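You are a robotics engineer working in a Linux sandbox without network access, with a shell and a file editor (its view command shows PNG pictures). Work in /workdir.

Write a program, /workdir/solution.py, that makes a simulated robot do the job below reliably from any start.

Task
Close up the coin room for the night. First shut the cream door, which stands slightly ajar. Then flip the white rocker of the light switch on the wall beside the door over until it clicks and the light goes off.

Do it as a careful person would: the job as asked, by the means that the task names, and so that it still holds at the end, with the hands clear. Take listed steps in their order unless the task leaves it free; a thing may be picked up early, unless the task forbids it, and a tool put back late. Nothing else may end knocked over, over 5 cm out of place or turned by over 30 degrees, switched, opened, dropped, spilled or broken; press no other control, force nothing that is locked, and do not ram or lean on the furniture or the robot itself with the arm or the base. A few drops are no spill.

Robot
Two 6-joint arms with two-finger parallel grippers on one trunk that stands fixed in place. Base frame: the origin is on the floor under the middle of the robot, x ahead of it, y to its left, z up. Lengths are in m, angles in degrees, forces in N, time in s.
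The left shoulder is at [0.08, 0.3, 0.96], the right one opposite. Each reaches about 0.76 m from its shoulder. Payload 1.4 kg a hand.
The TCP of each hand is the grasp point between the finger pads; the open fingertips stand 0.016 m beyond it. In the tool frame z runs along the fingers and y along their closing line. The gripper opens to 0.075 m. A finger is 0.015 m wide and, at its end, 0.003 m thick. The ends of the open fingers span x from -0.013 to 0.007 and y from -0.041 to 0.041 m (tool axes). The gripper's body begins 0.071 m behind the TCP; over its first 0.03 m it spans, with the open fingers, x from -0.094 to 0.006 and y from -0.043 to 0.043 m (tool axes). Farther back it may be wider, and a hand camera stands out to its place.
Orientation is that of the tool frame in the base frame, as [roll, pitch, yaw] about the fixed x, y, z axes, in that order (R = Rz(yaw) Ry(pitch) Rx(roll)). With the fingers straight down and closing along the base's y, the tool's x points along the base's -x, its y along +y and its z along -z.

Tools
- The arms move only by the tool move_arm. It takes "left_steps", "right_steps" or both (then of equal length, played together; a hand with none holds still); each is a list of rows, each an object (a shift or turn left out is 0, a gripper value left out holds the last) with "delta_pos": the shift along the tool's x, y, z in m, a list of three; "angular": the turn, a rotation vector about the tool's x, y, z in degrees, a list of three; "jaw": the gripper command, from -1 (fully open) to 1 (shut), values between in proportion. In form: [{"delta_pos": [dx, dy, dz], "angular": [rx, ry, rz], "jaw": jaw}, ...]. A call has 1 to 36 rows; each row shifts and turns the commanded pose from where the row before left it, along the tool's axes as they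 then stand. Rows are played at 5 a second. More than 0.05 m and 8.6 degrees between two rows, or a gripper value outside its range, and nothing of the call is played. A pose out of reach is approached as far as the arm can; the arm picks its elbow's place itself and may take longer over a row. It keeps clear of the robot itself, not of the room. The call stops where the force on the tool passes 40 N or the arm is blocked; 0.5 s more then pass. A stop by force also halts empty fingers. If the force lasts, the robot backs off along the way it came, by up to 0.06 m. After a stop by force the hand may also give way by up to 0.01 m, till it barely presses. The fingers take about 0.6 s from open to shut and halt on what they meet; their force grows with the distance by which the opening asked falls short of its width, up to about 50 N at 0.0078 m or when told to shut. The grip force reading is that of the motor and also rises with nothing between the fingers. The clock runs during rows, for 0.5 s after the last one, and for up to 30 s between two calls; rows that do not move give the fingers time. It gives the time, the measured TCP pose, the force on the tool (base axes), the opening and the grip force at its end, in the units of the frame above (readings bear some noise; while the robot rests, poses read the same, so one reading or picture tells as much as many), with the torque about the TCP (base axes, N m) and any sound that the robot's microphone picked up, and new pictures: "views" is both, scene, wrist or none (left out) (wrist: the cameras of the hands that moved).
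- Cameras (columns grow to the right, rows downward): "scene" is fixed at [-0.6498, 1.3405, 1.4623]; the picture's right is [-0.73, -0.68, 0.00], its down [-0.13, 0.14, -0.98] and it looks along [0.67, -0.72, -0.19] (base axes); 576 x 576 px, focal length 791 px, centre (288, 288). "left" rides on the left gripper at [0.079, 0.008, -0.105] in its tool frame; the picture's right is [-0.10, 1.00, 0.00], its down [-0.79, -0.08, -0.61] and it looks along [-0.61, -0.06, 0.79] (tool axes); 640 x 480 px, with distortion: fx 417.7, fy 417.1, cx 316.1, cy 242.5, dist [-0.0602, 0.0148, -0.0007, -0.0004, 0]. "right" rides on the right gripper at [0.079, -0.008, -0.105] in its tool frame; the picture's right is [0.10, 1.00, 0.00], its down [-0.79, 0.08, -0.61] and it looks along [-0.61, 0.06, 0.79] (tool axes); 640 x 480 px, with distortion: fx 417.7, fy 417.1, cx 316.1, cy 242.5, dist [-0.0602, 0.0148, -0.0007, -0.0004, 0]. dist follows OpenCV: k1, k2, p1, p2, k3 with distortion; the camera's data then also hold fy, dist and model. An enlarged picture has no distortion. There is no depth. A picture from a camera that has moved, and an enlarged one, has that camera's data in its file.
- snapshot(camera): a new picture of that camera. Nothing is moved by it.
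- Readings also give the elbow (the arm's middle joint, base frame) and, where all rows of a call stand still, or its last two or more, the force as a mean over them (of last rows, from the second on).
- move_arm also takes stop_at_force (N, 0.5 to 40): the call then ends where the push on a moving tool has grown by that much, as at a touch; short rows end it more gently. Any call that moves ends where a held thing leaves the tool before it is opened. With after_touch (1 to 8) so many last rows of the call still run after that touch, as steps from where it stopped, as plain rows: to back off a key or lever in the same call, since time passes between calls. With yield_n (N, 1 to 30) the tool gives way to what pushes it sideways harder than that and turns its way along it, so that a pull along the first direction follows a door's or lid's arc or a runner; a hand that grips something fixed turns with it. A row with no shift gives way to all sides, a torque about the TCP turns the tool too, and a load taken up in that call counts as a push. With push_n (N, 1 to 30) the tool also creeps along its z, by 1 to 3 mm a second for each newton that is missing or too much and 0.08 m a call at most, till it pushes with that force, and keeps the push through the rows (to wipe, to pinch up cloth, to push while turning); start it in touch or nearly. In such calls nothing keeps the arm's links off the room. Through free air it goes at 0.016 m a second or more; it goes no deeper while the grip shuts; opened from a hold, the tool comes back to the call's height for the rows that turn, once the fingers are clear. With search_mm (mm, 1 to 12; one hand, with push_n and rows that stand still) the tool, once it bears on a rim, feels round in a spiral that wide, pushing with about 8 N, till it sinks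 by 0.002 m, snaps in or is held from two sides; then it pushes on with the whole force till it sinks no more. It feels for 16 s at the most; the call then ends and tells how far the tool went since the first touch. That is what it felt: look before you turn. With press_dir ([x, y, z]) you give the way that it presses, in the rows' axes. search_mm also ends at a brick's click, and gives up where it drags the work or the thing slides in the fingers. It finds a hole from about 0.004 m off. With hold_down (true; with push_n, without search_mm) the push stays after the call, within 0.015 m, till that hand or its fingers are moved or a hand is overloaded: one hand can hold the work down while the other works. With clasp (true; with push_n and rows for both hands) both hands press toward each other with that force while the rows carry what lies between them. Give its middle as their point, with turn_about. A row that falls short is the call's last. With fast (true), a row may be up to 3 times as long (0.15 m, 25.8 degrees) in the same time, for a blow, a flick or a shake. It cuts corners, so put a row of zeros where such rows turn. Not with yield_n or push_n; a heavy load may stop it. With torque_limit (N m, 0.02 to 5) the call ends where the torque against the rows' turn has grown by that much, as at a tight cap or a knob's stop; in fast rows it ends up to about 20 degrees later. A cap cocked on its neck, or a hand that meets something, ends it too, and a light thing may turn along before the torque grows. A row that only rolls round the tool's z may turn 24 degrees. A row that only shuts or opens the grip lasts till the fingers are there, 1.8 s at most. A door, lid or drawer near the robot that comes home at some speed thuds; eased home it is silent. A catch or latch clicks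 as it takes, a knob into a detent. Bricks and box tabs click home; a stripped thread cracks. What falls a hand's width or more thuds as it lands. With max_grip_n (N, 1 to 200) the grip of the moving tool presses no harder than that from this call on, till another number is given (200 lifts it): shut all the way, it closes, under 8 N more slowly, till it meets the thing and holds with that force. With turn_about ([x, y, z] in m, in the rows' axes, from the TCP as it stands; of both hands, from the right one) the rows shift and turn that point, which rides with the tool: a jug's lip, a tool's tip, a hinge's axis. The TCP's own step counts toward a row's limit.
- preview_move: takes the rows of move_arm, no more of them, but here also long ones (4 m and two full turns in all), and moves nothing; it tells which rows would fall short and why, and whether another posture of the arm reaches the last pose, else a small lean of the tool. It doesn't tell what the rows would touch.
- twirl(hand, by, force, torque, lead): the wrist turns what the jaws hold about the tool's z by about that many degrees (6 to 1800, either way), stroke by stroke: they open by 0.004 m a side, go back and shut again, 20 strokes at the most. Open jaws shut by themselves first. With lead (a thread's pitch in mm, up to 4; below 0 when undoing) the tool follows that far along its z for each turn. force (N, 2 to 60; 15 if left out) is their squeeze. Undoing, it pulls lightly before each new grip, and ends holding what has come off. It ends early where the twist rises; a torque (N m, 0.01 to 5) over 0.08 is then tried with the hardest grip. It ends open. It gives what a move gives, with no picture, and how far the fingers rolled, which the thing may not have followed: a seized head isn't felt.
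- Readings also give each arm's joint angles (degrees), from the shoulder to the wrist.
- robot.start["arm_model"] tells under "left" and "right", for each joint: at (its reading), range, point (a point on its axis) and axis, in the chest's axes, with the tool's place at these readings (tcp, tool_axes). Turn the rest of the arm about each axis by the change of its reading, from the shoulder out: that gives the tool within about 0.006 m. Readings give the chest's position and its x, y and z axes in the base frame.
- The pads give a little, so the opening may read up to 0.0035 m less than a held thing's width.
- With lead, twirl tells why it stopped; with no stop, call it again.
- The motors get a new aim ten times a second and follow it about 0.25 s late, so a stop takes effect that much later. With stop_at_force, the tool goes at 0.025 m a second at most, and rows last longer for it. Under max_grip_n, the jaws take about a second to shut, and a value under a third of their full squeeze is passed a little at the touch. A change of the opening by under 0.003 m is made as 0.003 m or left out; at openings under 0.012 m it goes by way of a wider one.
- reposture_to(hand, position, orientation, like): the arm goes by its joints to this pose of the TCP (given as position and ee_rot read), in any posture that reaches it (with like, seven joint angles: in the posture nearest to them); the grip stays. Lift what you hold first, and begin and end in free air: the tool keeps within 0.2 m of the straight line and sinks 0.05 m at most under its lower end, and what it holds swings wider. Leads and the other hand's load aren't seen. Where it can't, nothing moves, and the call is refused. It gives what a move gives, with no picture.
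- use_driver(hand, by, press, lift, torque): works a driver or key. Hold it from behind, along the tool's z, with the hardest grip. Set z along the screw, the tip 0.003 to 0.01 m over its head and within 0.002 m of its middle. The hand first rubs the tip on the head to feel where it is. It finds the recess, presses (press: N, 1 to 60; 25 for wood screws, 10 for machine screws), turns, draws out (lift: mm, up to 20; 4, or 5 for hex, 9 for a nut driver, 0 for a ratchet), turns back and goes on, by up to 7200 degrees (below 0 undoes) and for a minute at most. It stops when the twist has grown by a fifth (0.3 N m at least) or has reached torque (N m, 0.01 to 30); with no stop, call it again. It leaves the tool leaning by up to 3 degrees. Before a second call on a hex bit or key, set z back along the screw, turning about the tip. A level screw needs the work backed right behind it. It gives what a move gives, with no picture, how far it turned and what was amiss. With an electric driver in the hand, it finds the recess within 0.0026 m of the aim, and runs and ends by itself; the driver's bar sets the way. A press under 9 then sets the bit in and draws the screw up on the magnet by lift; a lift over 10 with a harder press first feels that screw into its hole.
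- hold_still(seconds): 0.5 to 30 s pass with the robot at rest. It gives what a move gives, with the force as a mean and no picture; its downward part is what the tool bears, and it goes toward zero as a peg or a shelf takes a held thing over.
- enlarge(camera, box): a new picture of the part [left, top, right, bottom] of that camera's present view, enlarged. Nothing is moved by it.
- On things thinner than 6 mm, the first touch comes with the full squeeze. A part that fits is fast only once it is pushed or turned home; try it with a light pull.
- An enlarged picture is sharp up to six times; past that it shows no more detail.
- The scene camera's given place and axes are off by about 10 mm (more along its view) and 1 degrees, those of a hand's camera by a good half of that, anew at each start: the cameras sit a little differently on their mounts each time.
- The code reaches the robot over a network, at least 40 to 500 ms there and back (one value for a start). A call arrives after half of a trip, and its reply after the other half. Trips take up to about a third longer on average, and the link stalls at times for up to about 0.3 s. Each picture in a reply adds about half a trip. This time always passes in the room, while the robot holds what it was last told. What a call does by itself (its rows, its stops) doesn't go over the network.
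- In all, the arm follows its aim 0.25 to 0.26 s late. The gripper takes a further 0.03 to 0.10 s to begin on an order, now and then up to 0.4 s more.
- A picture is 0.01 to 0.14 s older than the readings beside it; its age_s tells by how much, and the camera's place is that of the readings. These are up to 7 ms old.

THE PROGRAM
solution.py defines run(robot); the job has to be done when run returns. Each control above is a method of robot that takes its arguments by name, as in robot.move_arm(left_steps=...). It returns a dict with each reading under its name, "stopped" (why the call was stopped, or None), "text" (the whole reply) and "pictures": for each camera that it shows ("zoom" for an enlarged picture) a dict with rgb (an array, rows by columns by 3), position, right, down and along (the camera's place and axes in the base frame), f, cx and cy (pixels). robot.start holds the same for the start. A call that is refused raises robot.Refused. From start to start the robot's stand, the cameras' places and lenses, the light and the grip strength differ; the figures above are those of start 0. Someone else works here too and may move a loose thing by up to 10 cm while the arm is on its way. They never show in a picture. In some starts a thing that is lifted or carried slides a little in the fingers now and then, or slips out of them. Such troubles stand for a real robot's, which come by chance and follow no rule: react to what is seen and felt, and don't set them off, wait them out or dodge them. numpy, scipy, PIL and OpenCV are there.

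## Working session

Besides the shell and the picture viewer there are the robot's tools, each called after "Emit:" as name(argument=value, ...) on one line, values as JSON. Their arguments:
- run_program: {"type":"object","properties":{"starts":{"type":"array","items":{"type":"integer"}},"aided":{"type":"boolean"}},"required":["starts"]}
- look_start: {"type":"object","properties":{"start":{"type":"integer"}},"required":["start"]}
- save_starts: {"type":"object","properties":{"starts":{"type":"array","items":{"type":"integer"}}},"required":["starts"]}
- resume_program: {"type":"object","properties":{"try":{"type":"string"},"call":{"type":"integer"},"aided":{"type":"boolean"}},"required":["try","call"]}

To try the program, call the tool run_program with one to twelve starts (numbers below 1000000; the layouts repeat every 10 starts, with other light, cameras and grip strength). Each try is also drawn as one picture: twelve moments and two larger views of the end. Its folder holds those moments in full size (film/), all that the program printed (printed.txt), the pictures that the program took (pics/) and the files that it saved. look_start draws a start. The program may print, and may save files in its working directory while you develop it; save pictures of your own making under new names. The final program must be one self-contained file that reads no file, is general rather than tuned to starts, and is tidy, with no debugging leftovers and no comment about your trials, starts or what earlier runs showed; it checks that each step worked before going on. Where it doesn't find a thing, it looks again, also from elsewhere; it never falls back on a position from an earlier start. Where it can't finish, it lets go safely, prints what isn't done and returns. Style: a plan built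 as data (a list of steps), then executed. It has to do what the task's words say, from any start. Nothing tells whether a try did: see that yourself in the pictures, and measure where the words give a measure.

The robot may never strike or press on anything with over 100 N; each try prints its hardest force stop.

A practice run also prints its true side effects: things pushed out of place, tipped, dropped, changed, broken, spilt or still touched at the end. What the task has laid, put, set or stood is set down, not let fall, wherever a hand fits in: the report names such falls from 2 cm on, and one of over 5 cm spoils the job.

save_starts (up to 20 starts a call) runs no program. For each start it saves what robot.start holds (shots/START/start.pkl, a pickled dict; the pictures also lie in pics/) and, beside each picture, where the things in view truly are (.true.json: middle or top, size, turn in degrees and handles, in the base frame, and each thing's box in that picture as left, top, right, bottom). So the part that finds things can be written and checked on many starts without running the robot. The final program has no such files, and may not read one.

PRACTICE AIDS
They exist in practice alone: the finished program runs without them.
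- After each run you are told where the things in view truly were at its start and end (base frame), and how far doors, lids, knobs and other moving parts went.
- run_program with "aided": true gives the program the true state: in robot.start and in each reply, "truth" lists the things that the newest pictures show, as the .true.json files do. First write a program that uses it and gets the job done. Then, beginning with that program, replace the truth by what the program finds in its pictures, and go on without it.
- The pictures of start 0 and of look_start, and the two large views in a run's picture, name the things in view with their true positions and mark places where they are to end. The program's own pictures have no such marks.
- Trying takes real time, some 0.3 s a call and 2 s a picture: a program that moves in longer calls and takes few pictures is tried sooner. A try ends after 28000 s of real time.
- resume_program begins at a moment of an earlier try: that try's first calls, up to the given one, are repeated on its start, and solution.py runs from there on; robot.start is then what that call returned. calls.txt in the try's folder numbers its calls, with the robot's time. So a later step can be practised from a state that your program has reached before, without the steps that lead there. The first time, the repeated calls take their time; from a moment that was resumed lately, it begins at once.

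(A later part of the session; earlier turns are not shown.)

```bash
cd /workdir; ls runs/003_start0 runs/003_start0/pics; grep -E "^---|heard|stop|Stop" runs/003_start0/printed.txt | grep -v "stops so far"; cat runs/003_start0/calls.txt | cut -c1-150; python3 -c "
import pickle
for tag,h,r in pickle.load(open('runs/003_start0/log.pkl','rb')):
    T=r.get('truth')
    if isinstance(T,dict): T=T['things']
    print(tag,h,r['clock'],r[h+'_position'],r[h+'_contact_force'],r[h+'_ft_torque'],[ (t['name'][:6],t['now']) for t in T or []],r.get('heard'))
print(r.keys())
"
```

```text
runs/003_start0:
calls.txt
film
film.png
log.pkl
pics
printed.txt
solution.py

runs/003_start0/pics:
000_left.json
000_left.png
000_right.json
000_right.png
000_scene.json
000_scene.png
001_right.json
001_right.png
001_scene.json
001_scene.png
002_right.json
002_right.png
004_left.json
004_left.png
004_scene.json
004_scene.png
005_left.json
005_left.png
006_left.json
006_left.png
006_scene.json
006_scene.png
007_left.json
007_left.png
012_left.json
012_left.png
012_scene.json
012_scene.png
016_left.json
016_left.png
016_scene.json
016_scene.png
020_left.json
020_left.png
020_scene.json
020_scene.png
024_left.json
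024_left.png
024_scene.json
024_scene.png
025_left.json
025_left.png
025_scene.json
025_scene.png
026_right.json
026_right.png
027_right.json
027_right.png
028_right.json
028_right.png
029_right.json
029_right.png
031_right.json
031_right.png
031_scene.json
031_scene.png
034_right.json
034_right.png
034_scene.json
034_scene.png
037_right.json
037_right.png
037_scene.json
037_scene.png
038_right.json
038_right.png
038_scene.json
038_scene.png
--- look cmd [ 0.36 -0.28  1.15] meas [ 0.3591 -0.2802  1.1488] rot err [0.237  0.1839 0.    ] stopped None
--- still cmd [ 0.36 -0.28  1.15] meas [ 0.3593 -0.2804  1.1487] rot err [ 0.0956  0.0295 -0.1   ] stopped None
--- still cmd [ 0.36 -0.28  1.15] meas [ 0.3593 -0.2804  1.1487] rot err [ 0.19    0.0623 -0.1   ] stopped None
--- look cmd [0.36 0.28 1.  ] meas [0.3613 0.2801 1.0025] rot err [-0.3345 -0.2193 -0.1   ] stopped None
--- look cmd [0.36 0.2  0.95] meas [0.3634 0.2383 0.9805] rot err [-0.6278 -0.3096 -0.1   ] stopped None
--- pre cmd [0.42  0.187 1.17 ] meas [0.4216 0.2265 1.1953] rot err [-0.2937 -0.0611 -0.1   ] stopped None
--- pre cmd [0.514 0.187 1.17 ] meas [0.5144 0.2264 1.192 ] rot err [0.0208 0.6997 0.    ] stopped None
--- push cmd [0.524 0.187 1.17 ] meas [0.5234 0.2264 1.1929] rot err [ 0.0318  0.6993 -0.    ] stopped None
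--- push cmd [0.534 0.187 1.17 ] meas [0.5329 0.2273 1.1923] rot err [0.0572 0.798  0.    ] stopped None
--- push cmd [0.544 0.187 1.17 ] meas [0.5429 0.2275 1.1932] rot err [0.0269 0.6995 0.    ] stopped None
--- push cmd [0.554 0.187 1.17 ] meas [0.5522 0.2272 1.1934] rot err [0.0281 0.6994 0.    ] stopped None
--- push cmd [0.564 0.187 1.17 ] meas [0.5628 0.2275 1.1931] rot err [ 0.0421  0.6987 -0.1   ] stopped None
--- push cmd [0.574 0.187 1.17 ] meas [0.5728 0.2267 1.1936] rot err [0.0336 0.6992 0.1   ] stopped None
--- push cmd [0.584 0.187 1.17 ] meas [0.5815 0.2263 1.1938] rot err [0.0178 0.5997 0.    ] stopped None
--- push cmd [0.594 0.187 1.17 ] meas [0.5918 0.2265 1.1943] rot err [-0.0074  0.4999 -0.1   ] stopped None
--- push cmd [0.604 0.187 1.17 ] meas [0.602  0.2266 1.1954] rot err [-0.0373  0.2977 -0.1   ] stopped None
--- push cmd [0.614 0.187 1.17 ] meas [0.6123 0.2262 1.1962] rot err [-0.0393  0.0919 -0.1   ] stopped None
--- push cmd [0.624 0.187 1.17 ] meas [0.6204 0.2261 1.1963] rot err [-0.0285  0.2986 -0.1   ] stopped None
--- push cmd [0.634 0.187 1.17 ] meas [0.6213 0.2262 1.1962] rot err [ 0.287   1.9793 -0.1   ] stopped None
--- push cmd [0.644 0.187 1.17 ] meas [0.6222 0.2263 1.1962] rot err [ 0.6896  4.143  -0.1   ] stopped None
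--- push cmd [0.654 0.187 1.17 ] meas [0.6242 0.2261 1.1965] rot err [1.0245 5.8104 0.1998] stopped None
--- push cmd [0.664 0.187 1.17 ] meas [0.6265 0.2261 1.1967] rot err [1.3053 7.1824 0.3995] stopped None
--- push cmd [0.674 0.187 1.17 ] meas [0.62   0.2287 1.1862] rot err [ 2.1451 11.2984  1.0963] stopped stopped in row 3 (left hand): the force on the tool passed its limit at 40 N (the readings are from after the stop); the commanded pose is now the measured one
heard: thud
stopped in row 3 (left hand): the force on the tool passed its limit at 40 N (the readings are from after the stop); the commanded pose is now the measured one
--- back cmd [0.524 0.187 1.17 ] meas [0.4836 0.2239 1.2203] rot err [1.5217 7.4461 0.0999] stopped None
--- near cmd [ 0.437 -0.2    1.265] meas [ 0.437  -0.2013  1.2609] rot err [ 0.4958 -0.0648  0.1   ] stopped None
--- near cmd [ 0.517 -0.2    1.265] meas [ 0.5133 -0.2007  1.2582] rot err [ 0.1288  0.6881 -0.2   ] stopped None
--- near cmd [ 0.577 -0.2    1.265] meas [ 0.5717 -0.2017  1.2629] rot err [ 0.2963 -0.0467 -0.1   ] stopped None
--- near cmd [ 0.602 -0.2    1.265] meas [ 0.5986 -0.2014  1.2624] rot err [ 0.2828 -0.1001 -0.2   ] stopped None
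--- press cmd [ 0.605 -0.2    1.265] meas [ 0.6023 -0.2006  1.2647] rot err [ 0.3615 -0.3454 -0.2   ] stopped None
--- press cmd [ 0.608 -0.2    1.265] meas [ 0.6047 -0.2009  1.2652] rot err [ 0.3745 -0.3313 -0.2   ] stopped None
--- press cmd [ 0.611 -0.2    1.265] meas [ 0.6083 -0.2003  1.2647] rot err [ 0.3137 -0.2482 -0.1   ] stopped None
--- press cmd [ 0.614 -0.2    1.265] meas [ 0.6103 -0.2003  1.2651] rot err [ 0.3113 -0.2512 -0.2   ] stopped None
--- press cmd [ 0.617 -0.2    1.265] meas [ 0.6136 -0.2001  1.2654] rot err [ 0.3788 -0.3264 -0.1   ] stopped None
--- press cmd [ 0.62  -0.2    1.265] meas [ 0.6168 -0.2001  1.2648] rot err [ 0.2679 -0.135  -0.1   ] stopped None
--- press cmd [ 0.623 -0.2    1.265] meas [ 0.6195 -0.2007  1.2648] rot err [ 0.3387 -0.2129 -0.1   ] stopped None
heard: click
--- back cmd [ 0.523 -0.2    1.265] meas [ 0.5247 -0.2018  1.2602] rot err [0.1517 0.5805 0.1   ] stopped None
1 3.2 s move_arm
2 5.0 s move_arm
3 6.0 s move_arm
4 9.4 s move_arm
5 10.9 s move_arm
6 13.3 s move_arm
7 15.1 s move_arm
8 16.5 s move_arm
9 17.8 s move_arm
10 19.2 s move_arm
11 20.5 s move_arm
12 22.1 s move_arm
13 23.4 s move_arm
14 24.7 s move_arm
15 26.1 s move_arm
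16 27.6 s move_arm
17 28.9 s move_arm
18 30.4 s move_arm
19 31.7 s move_arm
20 33.3 s move_arm
21 34.6 s move_arm
22 35.9 s move_arm
23 37.2 s move_arm
24 39.3 s move_arm
25 41.5 s move_arm
26 42.9 s move_arm
27 44.2 s move_arm
28 45.2 s move_arm
29 46.2 s move_arm
30 47.3 s move_arm
31 48.4 s move_arm
32 49.4 s move_arm
33 50.5 s move_arm
34 51.5 s move_arm
35 52.5 s move_arm
36 54.2 s move_arm
look right 3.2 [0.3591, -0.2802, 1.1488] [1.0, -2.3, 3.6] [0.01, 0.09, 0.1] [('door', 7.0), ('light ', 7.0), ('door l', -0.0)] None
still right 5.0 [0.3593, -0.2804, 1.1487] [0.3, -0.2, 1.7] [-0.02, 0.0, 0.0] [('door', 7.0), ('light ', 7.0), ('door l', -0.0)] None
still right 6.0 [0.3593, -0.2804, 1.1487] [-0.3, -0.5, 0.7] [0.02, 0.01, -0.01] [('door', 7.0), ('light ', 7.0), ('door l', -0.0)] None
look left 9.4 [0.3613, 0.2801, 1.0025] [-2.6, 2.0, 3.0] [-0.02, 0.08, -0.07] [('door', 7.0), ('light ', 7.0), ('door l', -0.0)] None
look left 10.9 [0.3634, 0.2383, 0.9805] [-0.7, 0.2, 2.8] [-0.04, 0.08, -0.06] [('door', 7.0), ('light ', 7.0), ('door l', -0.0)] None
pre left 13.3 [0.4216, 0.2265, 1.1953] [-2.8, -0.1, -3.7] [-0.06, -0.11, 0.01] [('door', 7.0), ('light ', 7.0), ('door l', -0.0)] None
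pre left 15.1 [0.5144, 0.2264, 1.192] [-5.9, 0.7, -3.6] [0.01, 0.08, 0.02] [('door', 7.0), ('light ', 7.0), ('door l', -0.0)] None
push left 16.5 [0.5234, 0.2264, 1.1929] [-4.8, 0.3, -2.7] [-0.04, 0.08, 0.02] [('door', 7.0), ('light ', 7.0), ('door l', -0.0)] None
push left 17.8 [0.5329, 0.2273, 1.1923] [-2.8, -1.0, -3.0] [-0.02, 0.08, 0.04] [('door', 7.0), ('light ', 7.0), ('door l', -0.0)] None
push left 19.2 [0.5429, 0.2275, 1.1932] [-3.9, 0.7, -1.4] [-0.02, 0.07, 0.05] [('door', 7.0), ('light ', 7.0), ('door l', -0.0)] None
push left 20.5 [0.5522, 0.2272, 1.1934] [-4.1, 0.9, -1.3] [0.0, 0.06, 0.02] [('door', 7.0), ('light ', 7.0), ('door l', -0.0)] None
push left 22.1 [0.5628, 0.2275, 1.1931] [-4.7, -0.2, -2.4] [-0.02, 0.09, 0.03] [('door', 6.3), ('light ', 7.0), ('door l', -0.0)] None
push left 23.4 [0.5728, 0.2267, 1.1936] [-3.5, 0.0, -2.0] [-0.01, 0.03, 0.04] [('door', 5.4), ('light ', 7.0), ('door l', -0.0)] None
push left 24.7 [0.5815, 0.2263, 1.1938] [-4.1, 0.6, -2.2] [-0.04, 0.09, 0.05] [('door', 4.6), ('light ', 7.0), ('door l', -0.0)] None
push left 26.1 [0.5918, 0.2265, 1.1943] [-5.4, -0.6, -2.4] [0.0, 0.02, 0.08] [('door', 3.9), ('light ', 7.0), ('door l', -0.0)] None
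push left 27.6 [0.602, 0.2266, 1.1954] [-4.6, 0.1, -1.6] [0.03, -0.02, 0.03] [('door', 2.9), ('light ', 7.0), ('door l', -0.0)] None
push left 28.9 [0.6123, 0.2262, 1.1962] [-8.0, 1.1, -5.1] [-0.01, -0.06, 0.04] [('door', 2.2), ('light ', 7.0), ('door l', -0.0)] None
push left 30.4 [0.6204, 0.2261, 1.1963] [-7.7, -0.1, -4.6] [0.0, -0.15, 0.04] [('door', 1.5), ('light ', 7.0), ('door l', 0.0)] None
push left 31.7 [0.6213, 0.2262, 1.1962] [-18.6, 1.5, -4.0] [-0.08, -0.18, -0.02] [('door', 1.5), ('light ', 7.0), ('door l', -0.0)] None
push left 33.3 [0.6222, 0.2263, 1.1962] [-25.5, 1.0, -4.2] [-0.05, -0.22, 0.0] [('door', 1.4), ('light ', 7.0), ('door l', 0.1)] None
push left 34.6 [0.6242, 0.2261, 1.1965] [-30.6, 2.4, -4.4] [-0.09, -0.23, 0.01] [('door', 1.3), ('light ', 7.0), ('door l', 5.1)] None
push left 35.9 [0.6265, 0.2261, 1.1967] [-34.9, 2.0, -3.2] [-0.11, -0.28, 0.01] [('door', 1.2), ('light ', 7.0), ('door l', 11.3)] None
push left 37.2 [0.62, 0.2287, 1.1862] [-3.9, 0.0, 1.2] [0.06, 0.16, 0.04] [('door', 1.5), ('light ', 7.0), ('door l', -0.0)] thud
back left 39.3 [0.4836, 0.2239, 1.2203] [3.6, 0.1, 3.6] [-0.04, -0.09, -0.03] [('door', 1.5), ('light ', 7.0), ('door l', -0.0)] None
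near right 41.5 [0.437, -0.2013, 1.2609] [-2.2, -2.9, -6.0] [0.04, -0.1, 0.06] [('door', 1.5), ('light ', 7.0), ('door l', -0.0)] None
near right 42.9 [0.5133, -0.2007, 1.2582] [-5.4, -0.7, -6.9] [-0.01, 0.05, -0.06] [('door', 1.5), ('light ', 7.0), ('door l', -0.0)] None
near right 44.2 [0.5717, -0.2017, 1.2629] [-6.0, -1.1, -6.8] [-0.02, -0.04, -0.03] [('door', 1.5), ('light ', 7.0), ('door l', -0.0)] None
near right 45.2 [0.5986, -0.2014, 1.2624] [-6.4, -0.7, -5.7] [0.07, -0.07, -0.1] [('door', 1.5), ('light ', 7.0), ('door l', -0.0)] None
press right 46.2 [0.6023, -0.2006, 1.2647] [-8.3, -1.0, -5.9] [0.02, -0.09, -0.07] [('door', 1.5), ('light ', 7.0), ('door l', -0.0)] None
press right 47.3 [0.6047, -0.2009, 1.2652] [-6.0, -0.4, -4.1] [0.0, -0.09, -0.05] [('door', 1.5), ('light ', 7.0), ('door l', -0.0)] None
press right 48.4 [0.6083, -0.2003, 1.2647] [-8.3, -2.6, -7.6] [0.06, -0.07, 0.0] [('door', 1.5), ('light ', 7.0), ('door l', -0.0)] None
press right 49.4 [0.6103, -0.2003, 1.2651] [-4.5, -0.3, -3.9] [-0.04, -0.03, -0.02] [('door', 1.5), ('light ', 7.0), ('door l', -0.0)] None
press right 50.5 [0.6136, -0.2001, 1.2654] [-5.6, 0.1, -5.0] [0.03, -0.05, -0.07] [('door', 1.5), ('light ', 7.0), ('door l', -0.0)] None
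press right 51.5 [0.6168, -0.2001, 1.2648] [-9.7, 0.1, -7.9] [0.06, -0.12, -0.08] [('door', 1.5), ('light ', 4.3), ('door l', -0.0)] None
press right 52.5 [0.6195, -0.2007, 1.2648] [-5.9, -0.4, -3.5] [-0.04, -0.04, -0.04] [('door', 1.5), ('light ', -6.9), ('door l', -0.0)] click
back right 54.2 [0.5247, -0.2018, 1.2602] [5.9, 0.5, 5.3] [0.0, 0.05, 0.08] [('door', 1.5), ('light ', -6.9), ('door l', -0.0)] None
dict_keys(['stopped', 'text', 'clock', 'left_position', 'left_ee_rot', 'left_contact_force', 'left_ft_torque', 'left_gripper_width', 'left_grip_force', 'left_joint angles', 'left_elbow', 'right_position', 'right_ee_rot', 'right_contact_force', 'right_ft_torque', 'right_gripper_width', 'right_grip_force', 'right_joint angles', 'right_elbow', "right joints allow a turn about the tool's z of", 'chest position', 'chest axes', 'stops so far', 'truth', 'pictures'])
```

View /workdir/runs/003_start0/film.png

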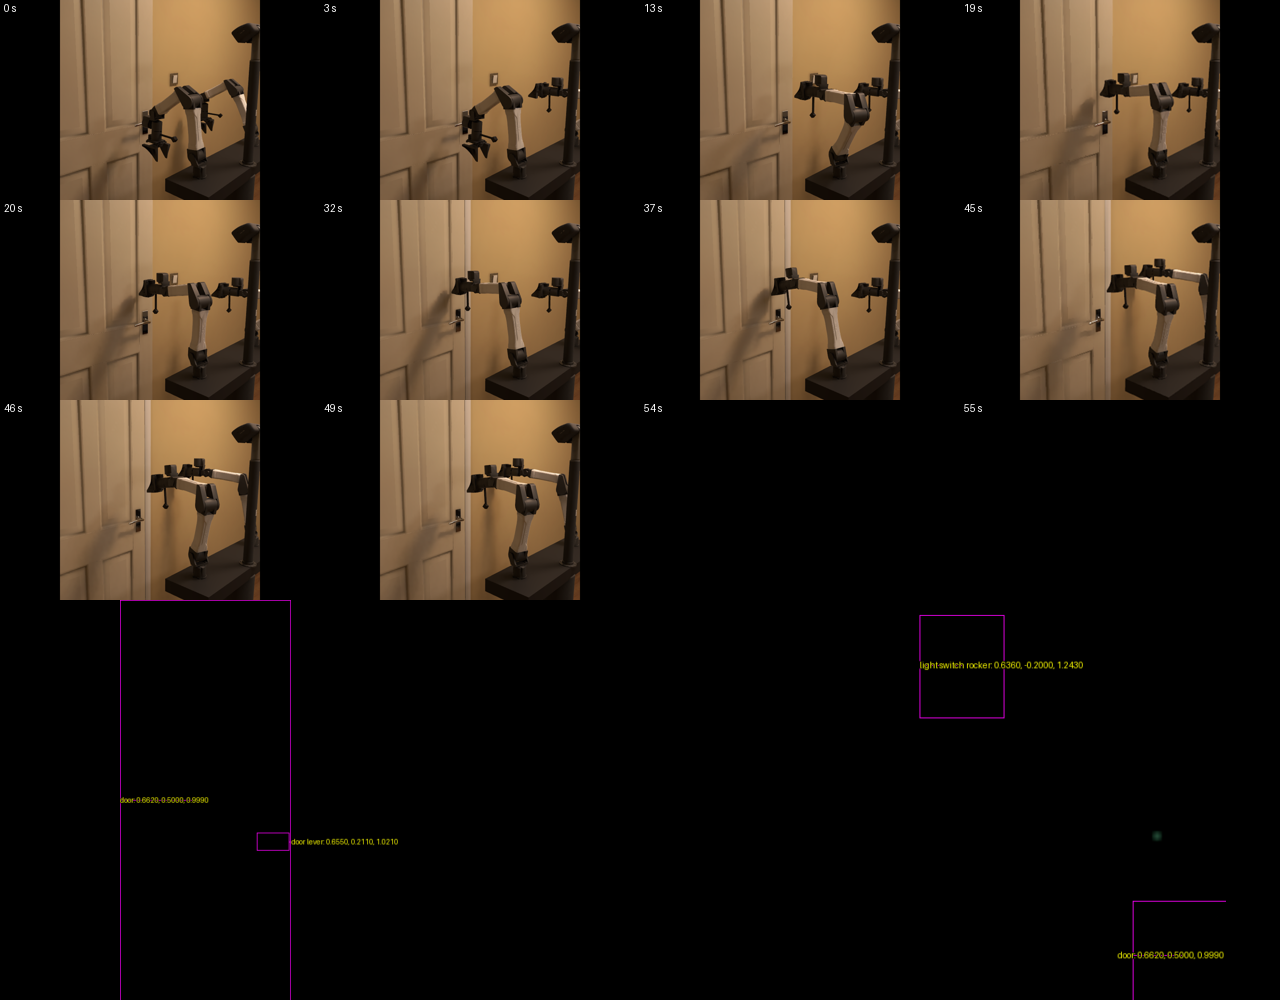

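```bash
cd /workdir; python3 -c "
import pickle
L=pickle.load(open('runs/003_start0/log.pkl','rb'))
print(L[4][2]['text']); print(L[4][2]['truth'])
from PIL import Image
W=Image.new('RGB',(1920,1440))
for k,n in enumerate(['001_right','002_right','004_left','005_left','006_left','020_left','026_right','027_right','029_right']):
    W.paste(Image.open(f'runs/003_start0/pics/{n}.png'),((k%3)*640,(k//3)*480))
W.save('my/t.png')
"
```

```text
clock: 10.9
left_position: [0.3634, 0.2383, 0.9805]
left_ee_rot: [-63.7, 89.3, -63.8]
left_contact_force: [-0.7, 0.2, 2.8]
left_ft_torque: [-0.04, 0.08, -0.06]
left_gripper_width: 0.075
left_grip_force: 0.1
left_joint angles: [24.1, -31.3, 0.0, 175.1, -54.1, 114.0, 0.5]
left_elbow: [-0.0471, 0.348, 1.1862]
left hand out of reach, approached as far as the arm can: row 3 (row 3: joint 3 at its end (1 is at the shoulder); short by 0.025 m and 0.0 degrees)
right_position: [0.3593, -0.2804, 1.1485]
right_ee_rot: [112.5, 89.8, 112.5]
right_contact_force: [0.5, 1.1, 1.7]
right_ft_torque: [-0.01, -0.01, -0.01]
right_gripper_width: 0.0
right_grip_force: 36.1
right_joint angles: [8.4, -50.3, 0.0, 139.3, 1.1, 98.4, 0.2]
right_elbow: [-0.1211, -0.327, 1.1292]
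left joints allow a turn about the tool's z of: [80.0, 0.0]
chest position: [0.0, -0.0001, 0.96]
chest axes: [[1.0, 0.0, 0.0], [0.0, 1.0, 0.0], [0.0, 0.0, 1.0]]
[{'name': 'door', 'centre': [0.624, 0.5, 0.999], 'handles': [[0.511, 0.24, 0.978]], 'moves': 'turns', 'axis': [0.0, 0.0, -1.0], 'pivot': [0.648, 0.892, 1.0], 'now': 7.0, 'shut_open': [0.0, 100.0]}, {'name': 'light switch rocker', 'centre': [0.636, -0.2, 1.243], 'handles': [[0.636, -0.2, 1.223]], 'moves': 'turns', 'axis': [0.0, -1.0, 0.0], 'pivot': [0.637, -0.2, 1.243], 'now': 7.0, 'shut_open': [-7.0, 7.0]}, {'name': 'door lever', 'centre': [0.589, 0.214, 1.021], 'handles': [[0.515, 0.253, 1.022]], 'moves': 'turns', 'axis': [-0.99, 0.12, 0.0], 'pivot': [0.564, 0.177, 1.02], 'now': -0.0, 'shut_open': [0.0, 40.0]}]
```

View /workdir/my/t.png

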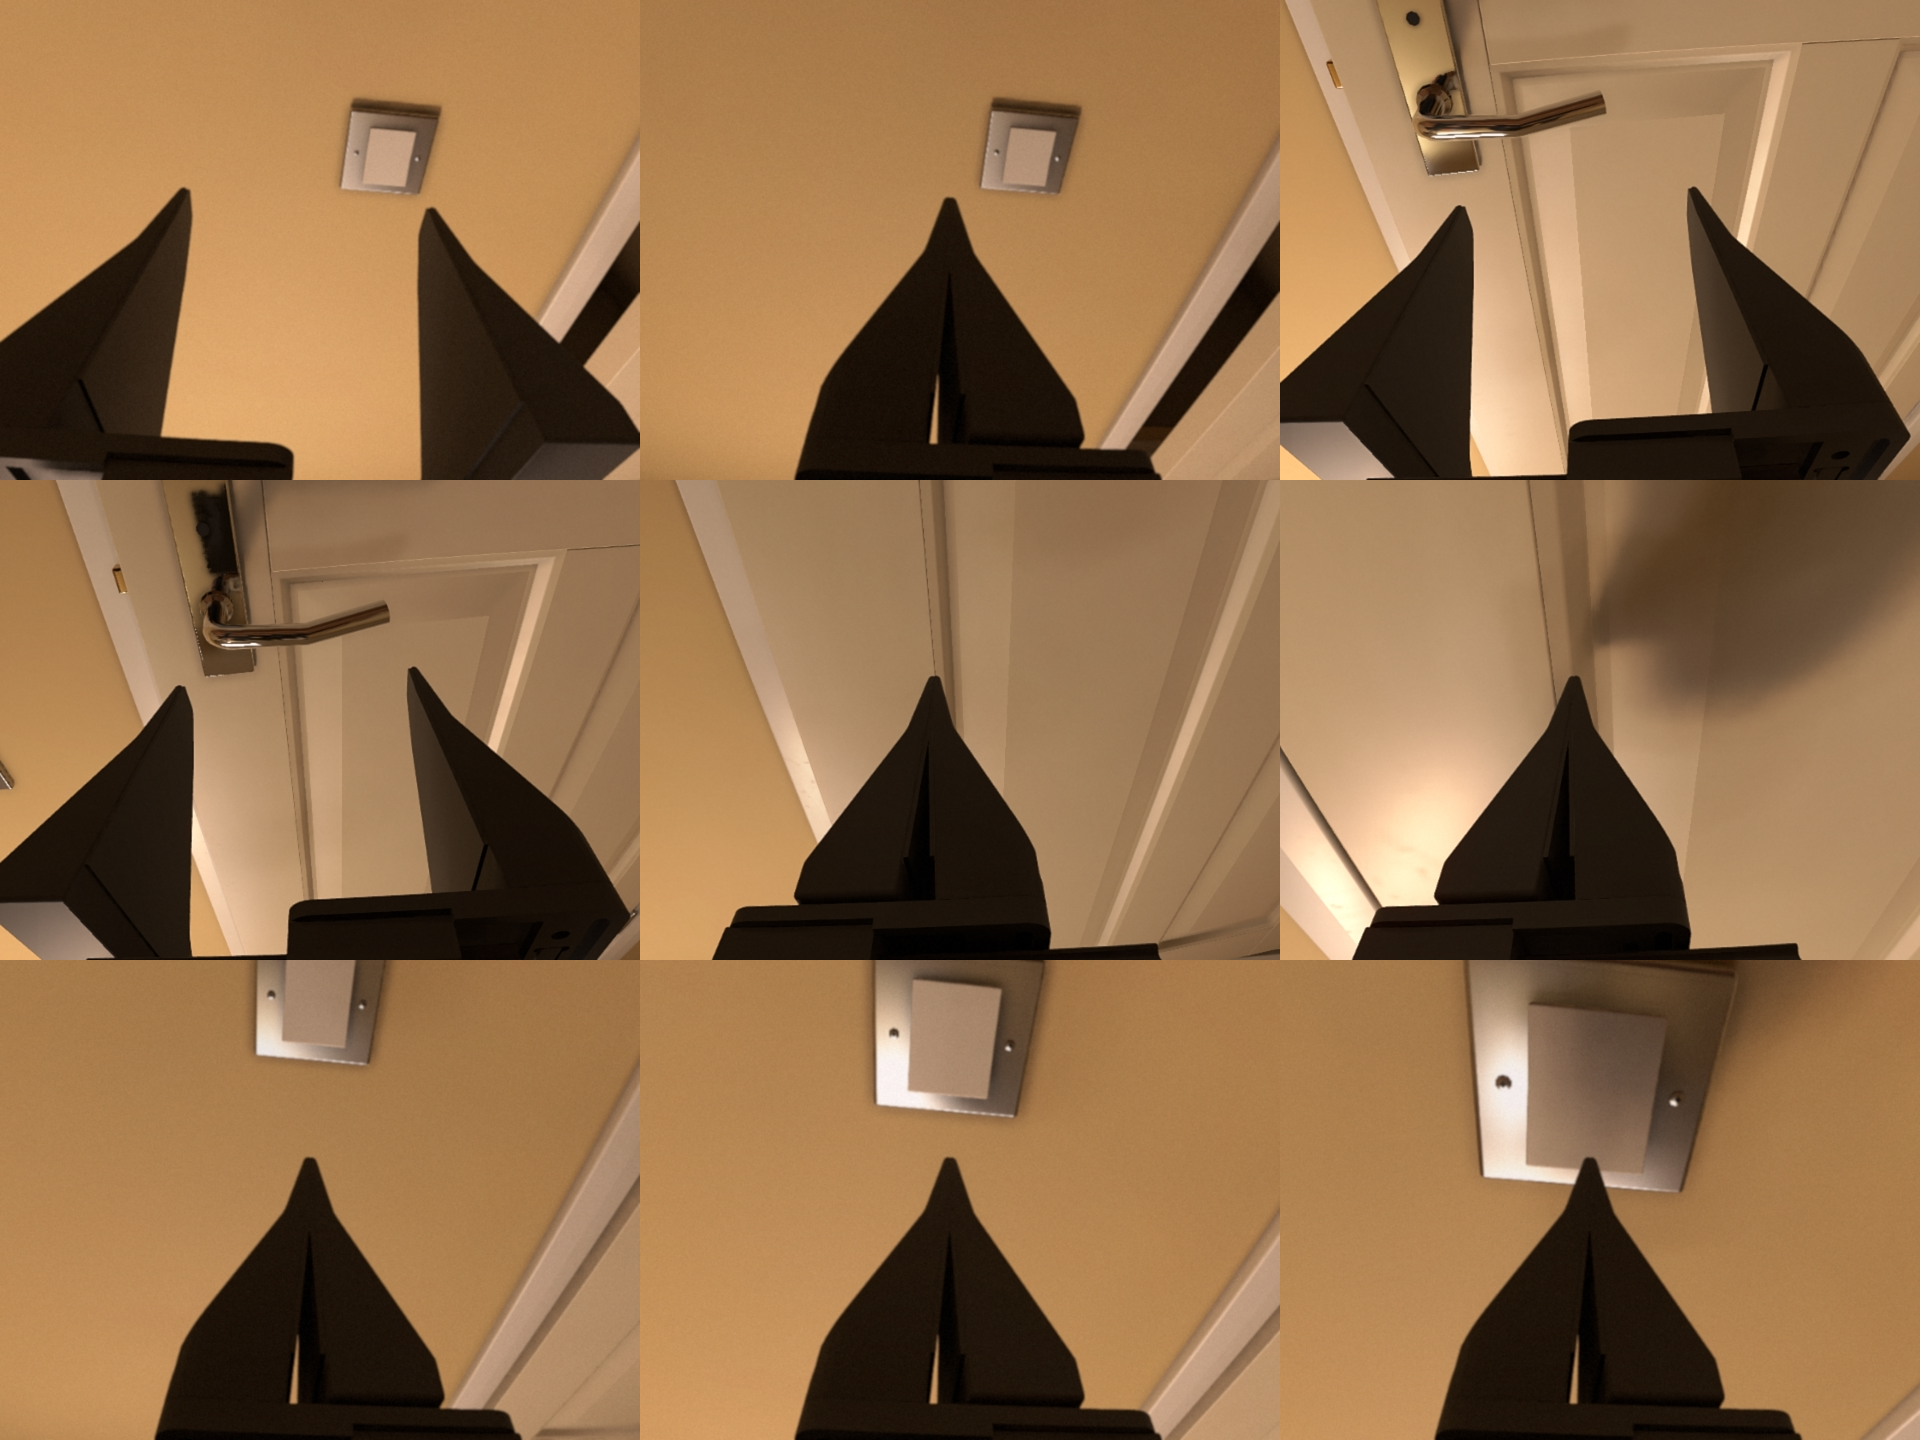

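```bash
cd /workdir; cat > solution.py <<'EOF'
import numpy as np, pickle
from scipy.spatial.transform import Rotation as Ro
np.set_printoptions(precision=4,suppress=True,linewidth=200)
FWD=np.array([[0,0,1.],[0,1,0],[-1,0,0]])
def rot(a,deg): return Ro.from_rotvec(np.array(a,float)/np.linalg.norm(a)*np.radians(deg)).as_matrix()
LOG=[]
class Arm:
    def __init__(s,robot,h):
        s.robot=robot;s.h=h;s.r=robot.start
        s.p,s.R=s.meas()
    def meas(s):
        return np.array(s.r[s.h+'_position']),Ro.from_euler('xyz',s.r[s.h+'_ee_rot'],degrees=True).as_matrix()
    def go(s,p,R=None,jaw=None,step=0.03,tag='',**kw):
        R=s.R if R is None else R
        p=np.array(p,float)
        rv=Ro.from_matrix(s.R.T@R).as_rotvec()
        n=int(max(1,np.ceil(np.linalg.norm(p-s.p)/step),np.ceil(np.degrees(np.linalg.norm(rv))/7)))
        rows=[];Rc=s.R
        for i in range(n):
            row={'delta_pos':list(map(float,Rc.T@(p-s.p)/n)),'angular':list(map(float,np.degrees(rv)/n))}
            if jaw is not None: row['jaw']=jaw
            rows.append(row);Rc=Rc@Ro.from_rotvec(rv/n).as_matrix()
        s.r=s.robot.move_arm(**{s.h+'_steps':rows},**kw)
        s.p,s.R=p,R
        mp,mR=s.meas()
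        r=s.r;h=s.h
        print(tag,'cmd',p,'err',mp-p,'rot',Ro.from_matrix(mR@R.T).as_rotvec(degrees=True).round(1),'F',r[h+'_contact_force'],'T',r[h+'_ft_torque'],'w',r[h+'_gripper_width'],[t['now'] for t in r['truth']],r[h+'_joint angles'])
        for l in r['text'].split('\n'):
            if any(k in l for k in('heard','stopped','reach','short')): print('     ',l)
        if r['stopped'] or 'out of reach' in r['text']: s.p,s.R=mp,mR
        LOG.append((tag,s.h,s.r))
        return s.r
def run(robot):
    T={t['name']:t for t in robot.start['truth']}
    lv=np.array(T['door lever']['pivot']);hd=np.array(T['door lever']['handles'][0]);hinge=np.array(T['door']['pivot'])
    n=-np.array(T['door lever']['axis']);n/=np.linalg.norm(n)
    L=Arm(robot,'left')
    G=rot([0,0,1],-7)@rot([1,0,0],90)@FWD
    L.go([0.36,0.28,1.06],FWD,views='wrist',tag='look')
    L.go([0.36,0.28,1.06],G,views='wrist',tag='look')
    L.go(hd-0.08*n,G,views='both',tag='pre')
    L.go(hd-0.04*n,G,views='wrist',tag='pre')
    L.go(hd+0.003*n,G,views='wrist',tag='at')
    L.go(L.p,G,jaw=1,views='both',tag='grip')
    for i in range(8):
        Q=rot(n,-5)
        L.go(lv+Q@(L.p-lv),Q@L.R,tag='turn',views='wrist' if i==7 else 'none')
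    for i in range(9):
        Q=rot([0,0,1],1.0)
        lv=hinge+Q@(lv-hinge);n=Q@n
        r=L.go(hinge+Q@(L.p-hinge),Q@L.R,step=0.006,tag='push',views='both' if i==8 else 'none')
        if r['stopped']: break
    for i in range(8):
        Q=rot(n,5)
        L.go(lv+Q@(L.p-lv),Q@L.R,tag='back')
    for i in range(9):
        r=L.go(L.p-0.005*n,tag='pull')
        if r['stopped']: break
    L.go(L.meas()[0],tag='relax')
    L.go(L.p,jaw=-1,tag='open',views='wrist')
    L.go(L.p-0.08*n,tag='away',views='both')
    L.go(L.p-0.08*n,tag='away',views='both')
    pickle.dump(LOG,open('log.pkl','wb'))
EOF
```

```text
(no output)
```

Emit:
run_program(starts=[1], aided=true)

```text
start 1: the program ran to its end; ended at 56 s after 44 calls; force stops 0; side effects: none; picture: runs/004_start1/film.png
truly, at the start (base frame, m): door middle [0.574, 0.45, 0.999], turned to 7.0 degrees (shut 0.0, open 100.0); light switch rocker middle [0.586, -0.25, 1.243], turned to 7.0 degrees (shut -7.0, open 7.0); door lever middle [0.539, 0.164, 1.021], turned to -0.0 degrees (shut 0.0, open 40.0)
truly, at the end (base frame, m): door middle [0.622, 0.45, 0.999], turned to 0.0 degrees (shut 0.0, open 100.0); light switch rocker middle [0.586, -0.25, 1.243], turned to 7.0 degrees (shut -7.0, open 7.0); door lever middle [0.622, 0.161, 1.021], turned to -0.0 degrees (shut 0.0, open 40.0)
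truly, parts that move: door turns from 0 (shut) to 100 (open) degrees: 7 at the start, -0 to 7 on the way, 0 at the end; light switch rocker turns from -7 (shut) to 7 (open) degrees: 7 at the start, 7 to 7 on the way, 7 at the end; door lever turns from 0 (shut) to 40 (open) degrees: -0 at the start, -0 to 36 on the way, -0 at the end
pull cmd [0.5596 0.1898 1.022 ] err [-0.0126  0.0049  0.0122] rot [-3.8 -3.6  5. ] F [-11.7, -4.9, -1.4] T [-0.53, 0.23, 0.39] w 0.0153 [-0.0, 7.0, -0.0] [27.4, 22.2, 0.0, 127.5, -63.7, 124.5, -88.1]
pull cmd [0.5546 0.1896 1.022 ] err [-0.0078  0.0044  0.0126] rot [-3.7 -3.4  4.1] F [-5.9, -4.8, -0.2] T [-0.54, 0.33, 0.35] w 0.0153 [-0.0, 7.0, -0.0] [27.2, 21.7, 0.0, 128.0, -63.4, 123.3, -88.1]
pull cmd [0.5496 0.1894 1.022 ] err [-0.003   0.0038  0.0131] rot [-3.6 -3.2  2.9] F [0.3, -3.5, 0.7] T [-0.49, 0.31, 0.39] w 0.0153 [-0.0, 7.0, -0.0] [26.9, 21.2, 0.0, 128.6, -63.3, 121.9, -88.0]
pull cmd [0.5446 0.1893 1.022 ] err [0.0001 0.0034 0.0132] rot [-3.6 -3.1  2.2] F [3.5, -3.7, 1.1] T [-0.51, 0.33, 0.38] w 0.0153 [0.1, 7.0, -0.0] [26.9, 20.5, 0.0, 129.3, -63.2, 121.1, -88.0]
pull cmd [0.5396 0.1891 1.022 ] err [0.0046 0.0012 0.0132] rot [-3.6 -3.1  0.9] F [8.0, -2.6, 1.3] T [-0.41, 0.44, 0.42] w 0.0153 [0.1, 7.0, -0.0] [26.8, 20.2, 0.0, 129.9, -63.4, 119.8, -87.9]
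pull cmd [0.5346 0.1889 1.022 ] err [0.0091 0.0009 0.0137] rot [-3.6 -3.   0.3] F [13.7, -3.3, 0.2] T [-0.5, 0.49, 0.45] w 0.0153 [0.1, 7.0, -0.0] [26.7, 19.8, 0.0, 130.3, -63.4, 119.1, -87.9]
pull cmd [0.5296 0.1887 1.022 ] err [0.0134 0.0007 0.0142] rot [-3.5 -3.  -0.3] F [20.1, -2.8, 0.8] T [-0.5, 0.43, 0.46] w 0.0153 [0.2, 7.0, -0.0] [26.6, 19.5, 0.0, 130.6, -63.3, 118.3, -87.9]
pull cmd [0.5246 0.1885 1.022 ] err [0.018  0.0004 0.0145] rot [-3.5 -2.9 -1.1] F [27.1, -2.4, 0.3] T [-0.49, 0.38, 0.43] w 0.0153 [0.2, 7.0, -0.0] [26.5, 19.1, 0.0, 131.0, -63.3, 117.5, -87.9]
relax cmd [0.5426 0.1889 1.0365] err [ 0.0032  0.0009 -0.0002] rot [-3.4 -1.6 -1. ] F [-1.1, 2.0, -6.0] T [-0.5, -0.36, -0.49] w 0.0153 [0.0, 7.0, -0.0] [26.1, 18.6, 0.0, 130.1, -60.4, 117.2, -87.4]
open cmd [0.5426 0.1889 1.0365] err [ 0.0034  0.0018 -0.0011] rot [-3.8 -1.7 -0.9] F [-0.6, 0.3, 0.6] T [0.01, 0.0, -0.01] w 0.0749 [0.0, 7.0, -0.0] [26.0, 18.7, 0.0, 130.1, -60.6, 117.1, -87.0]
      left hand out of reach, approached as far as the arm can: row 1 (row 1: the arm can't take that pose from this posture; short by 0.0 m and 4.0 degrees)
away cmd [0.4661 0.1878 1.0354] err [-0.0009 -0.0015 -0.0032] rot [0.1 0.6 0.1] F [2.6, 0.4, 2.4] T [-0.01, 0.12, -0.01] w 0.0749 [0.0, 7.0, -0.0] [33.8, 6.6, 0.0, 146.5, -64.3, 125.0, -87.0]
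away cmd [0.3861 0.1849 1.0354] err [-0.0014 -0.0017 -0.0044] rot [0.8 1.1 0. ] F [4.5, -2.7, -0.9] T [0.02, 0.12, -0.06] w 0.0749 [0.0, 7.0, -0.0] [45.8, -6.4, 0.0, 159.6, -64.0, 137.0, -87.5]
```

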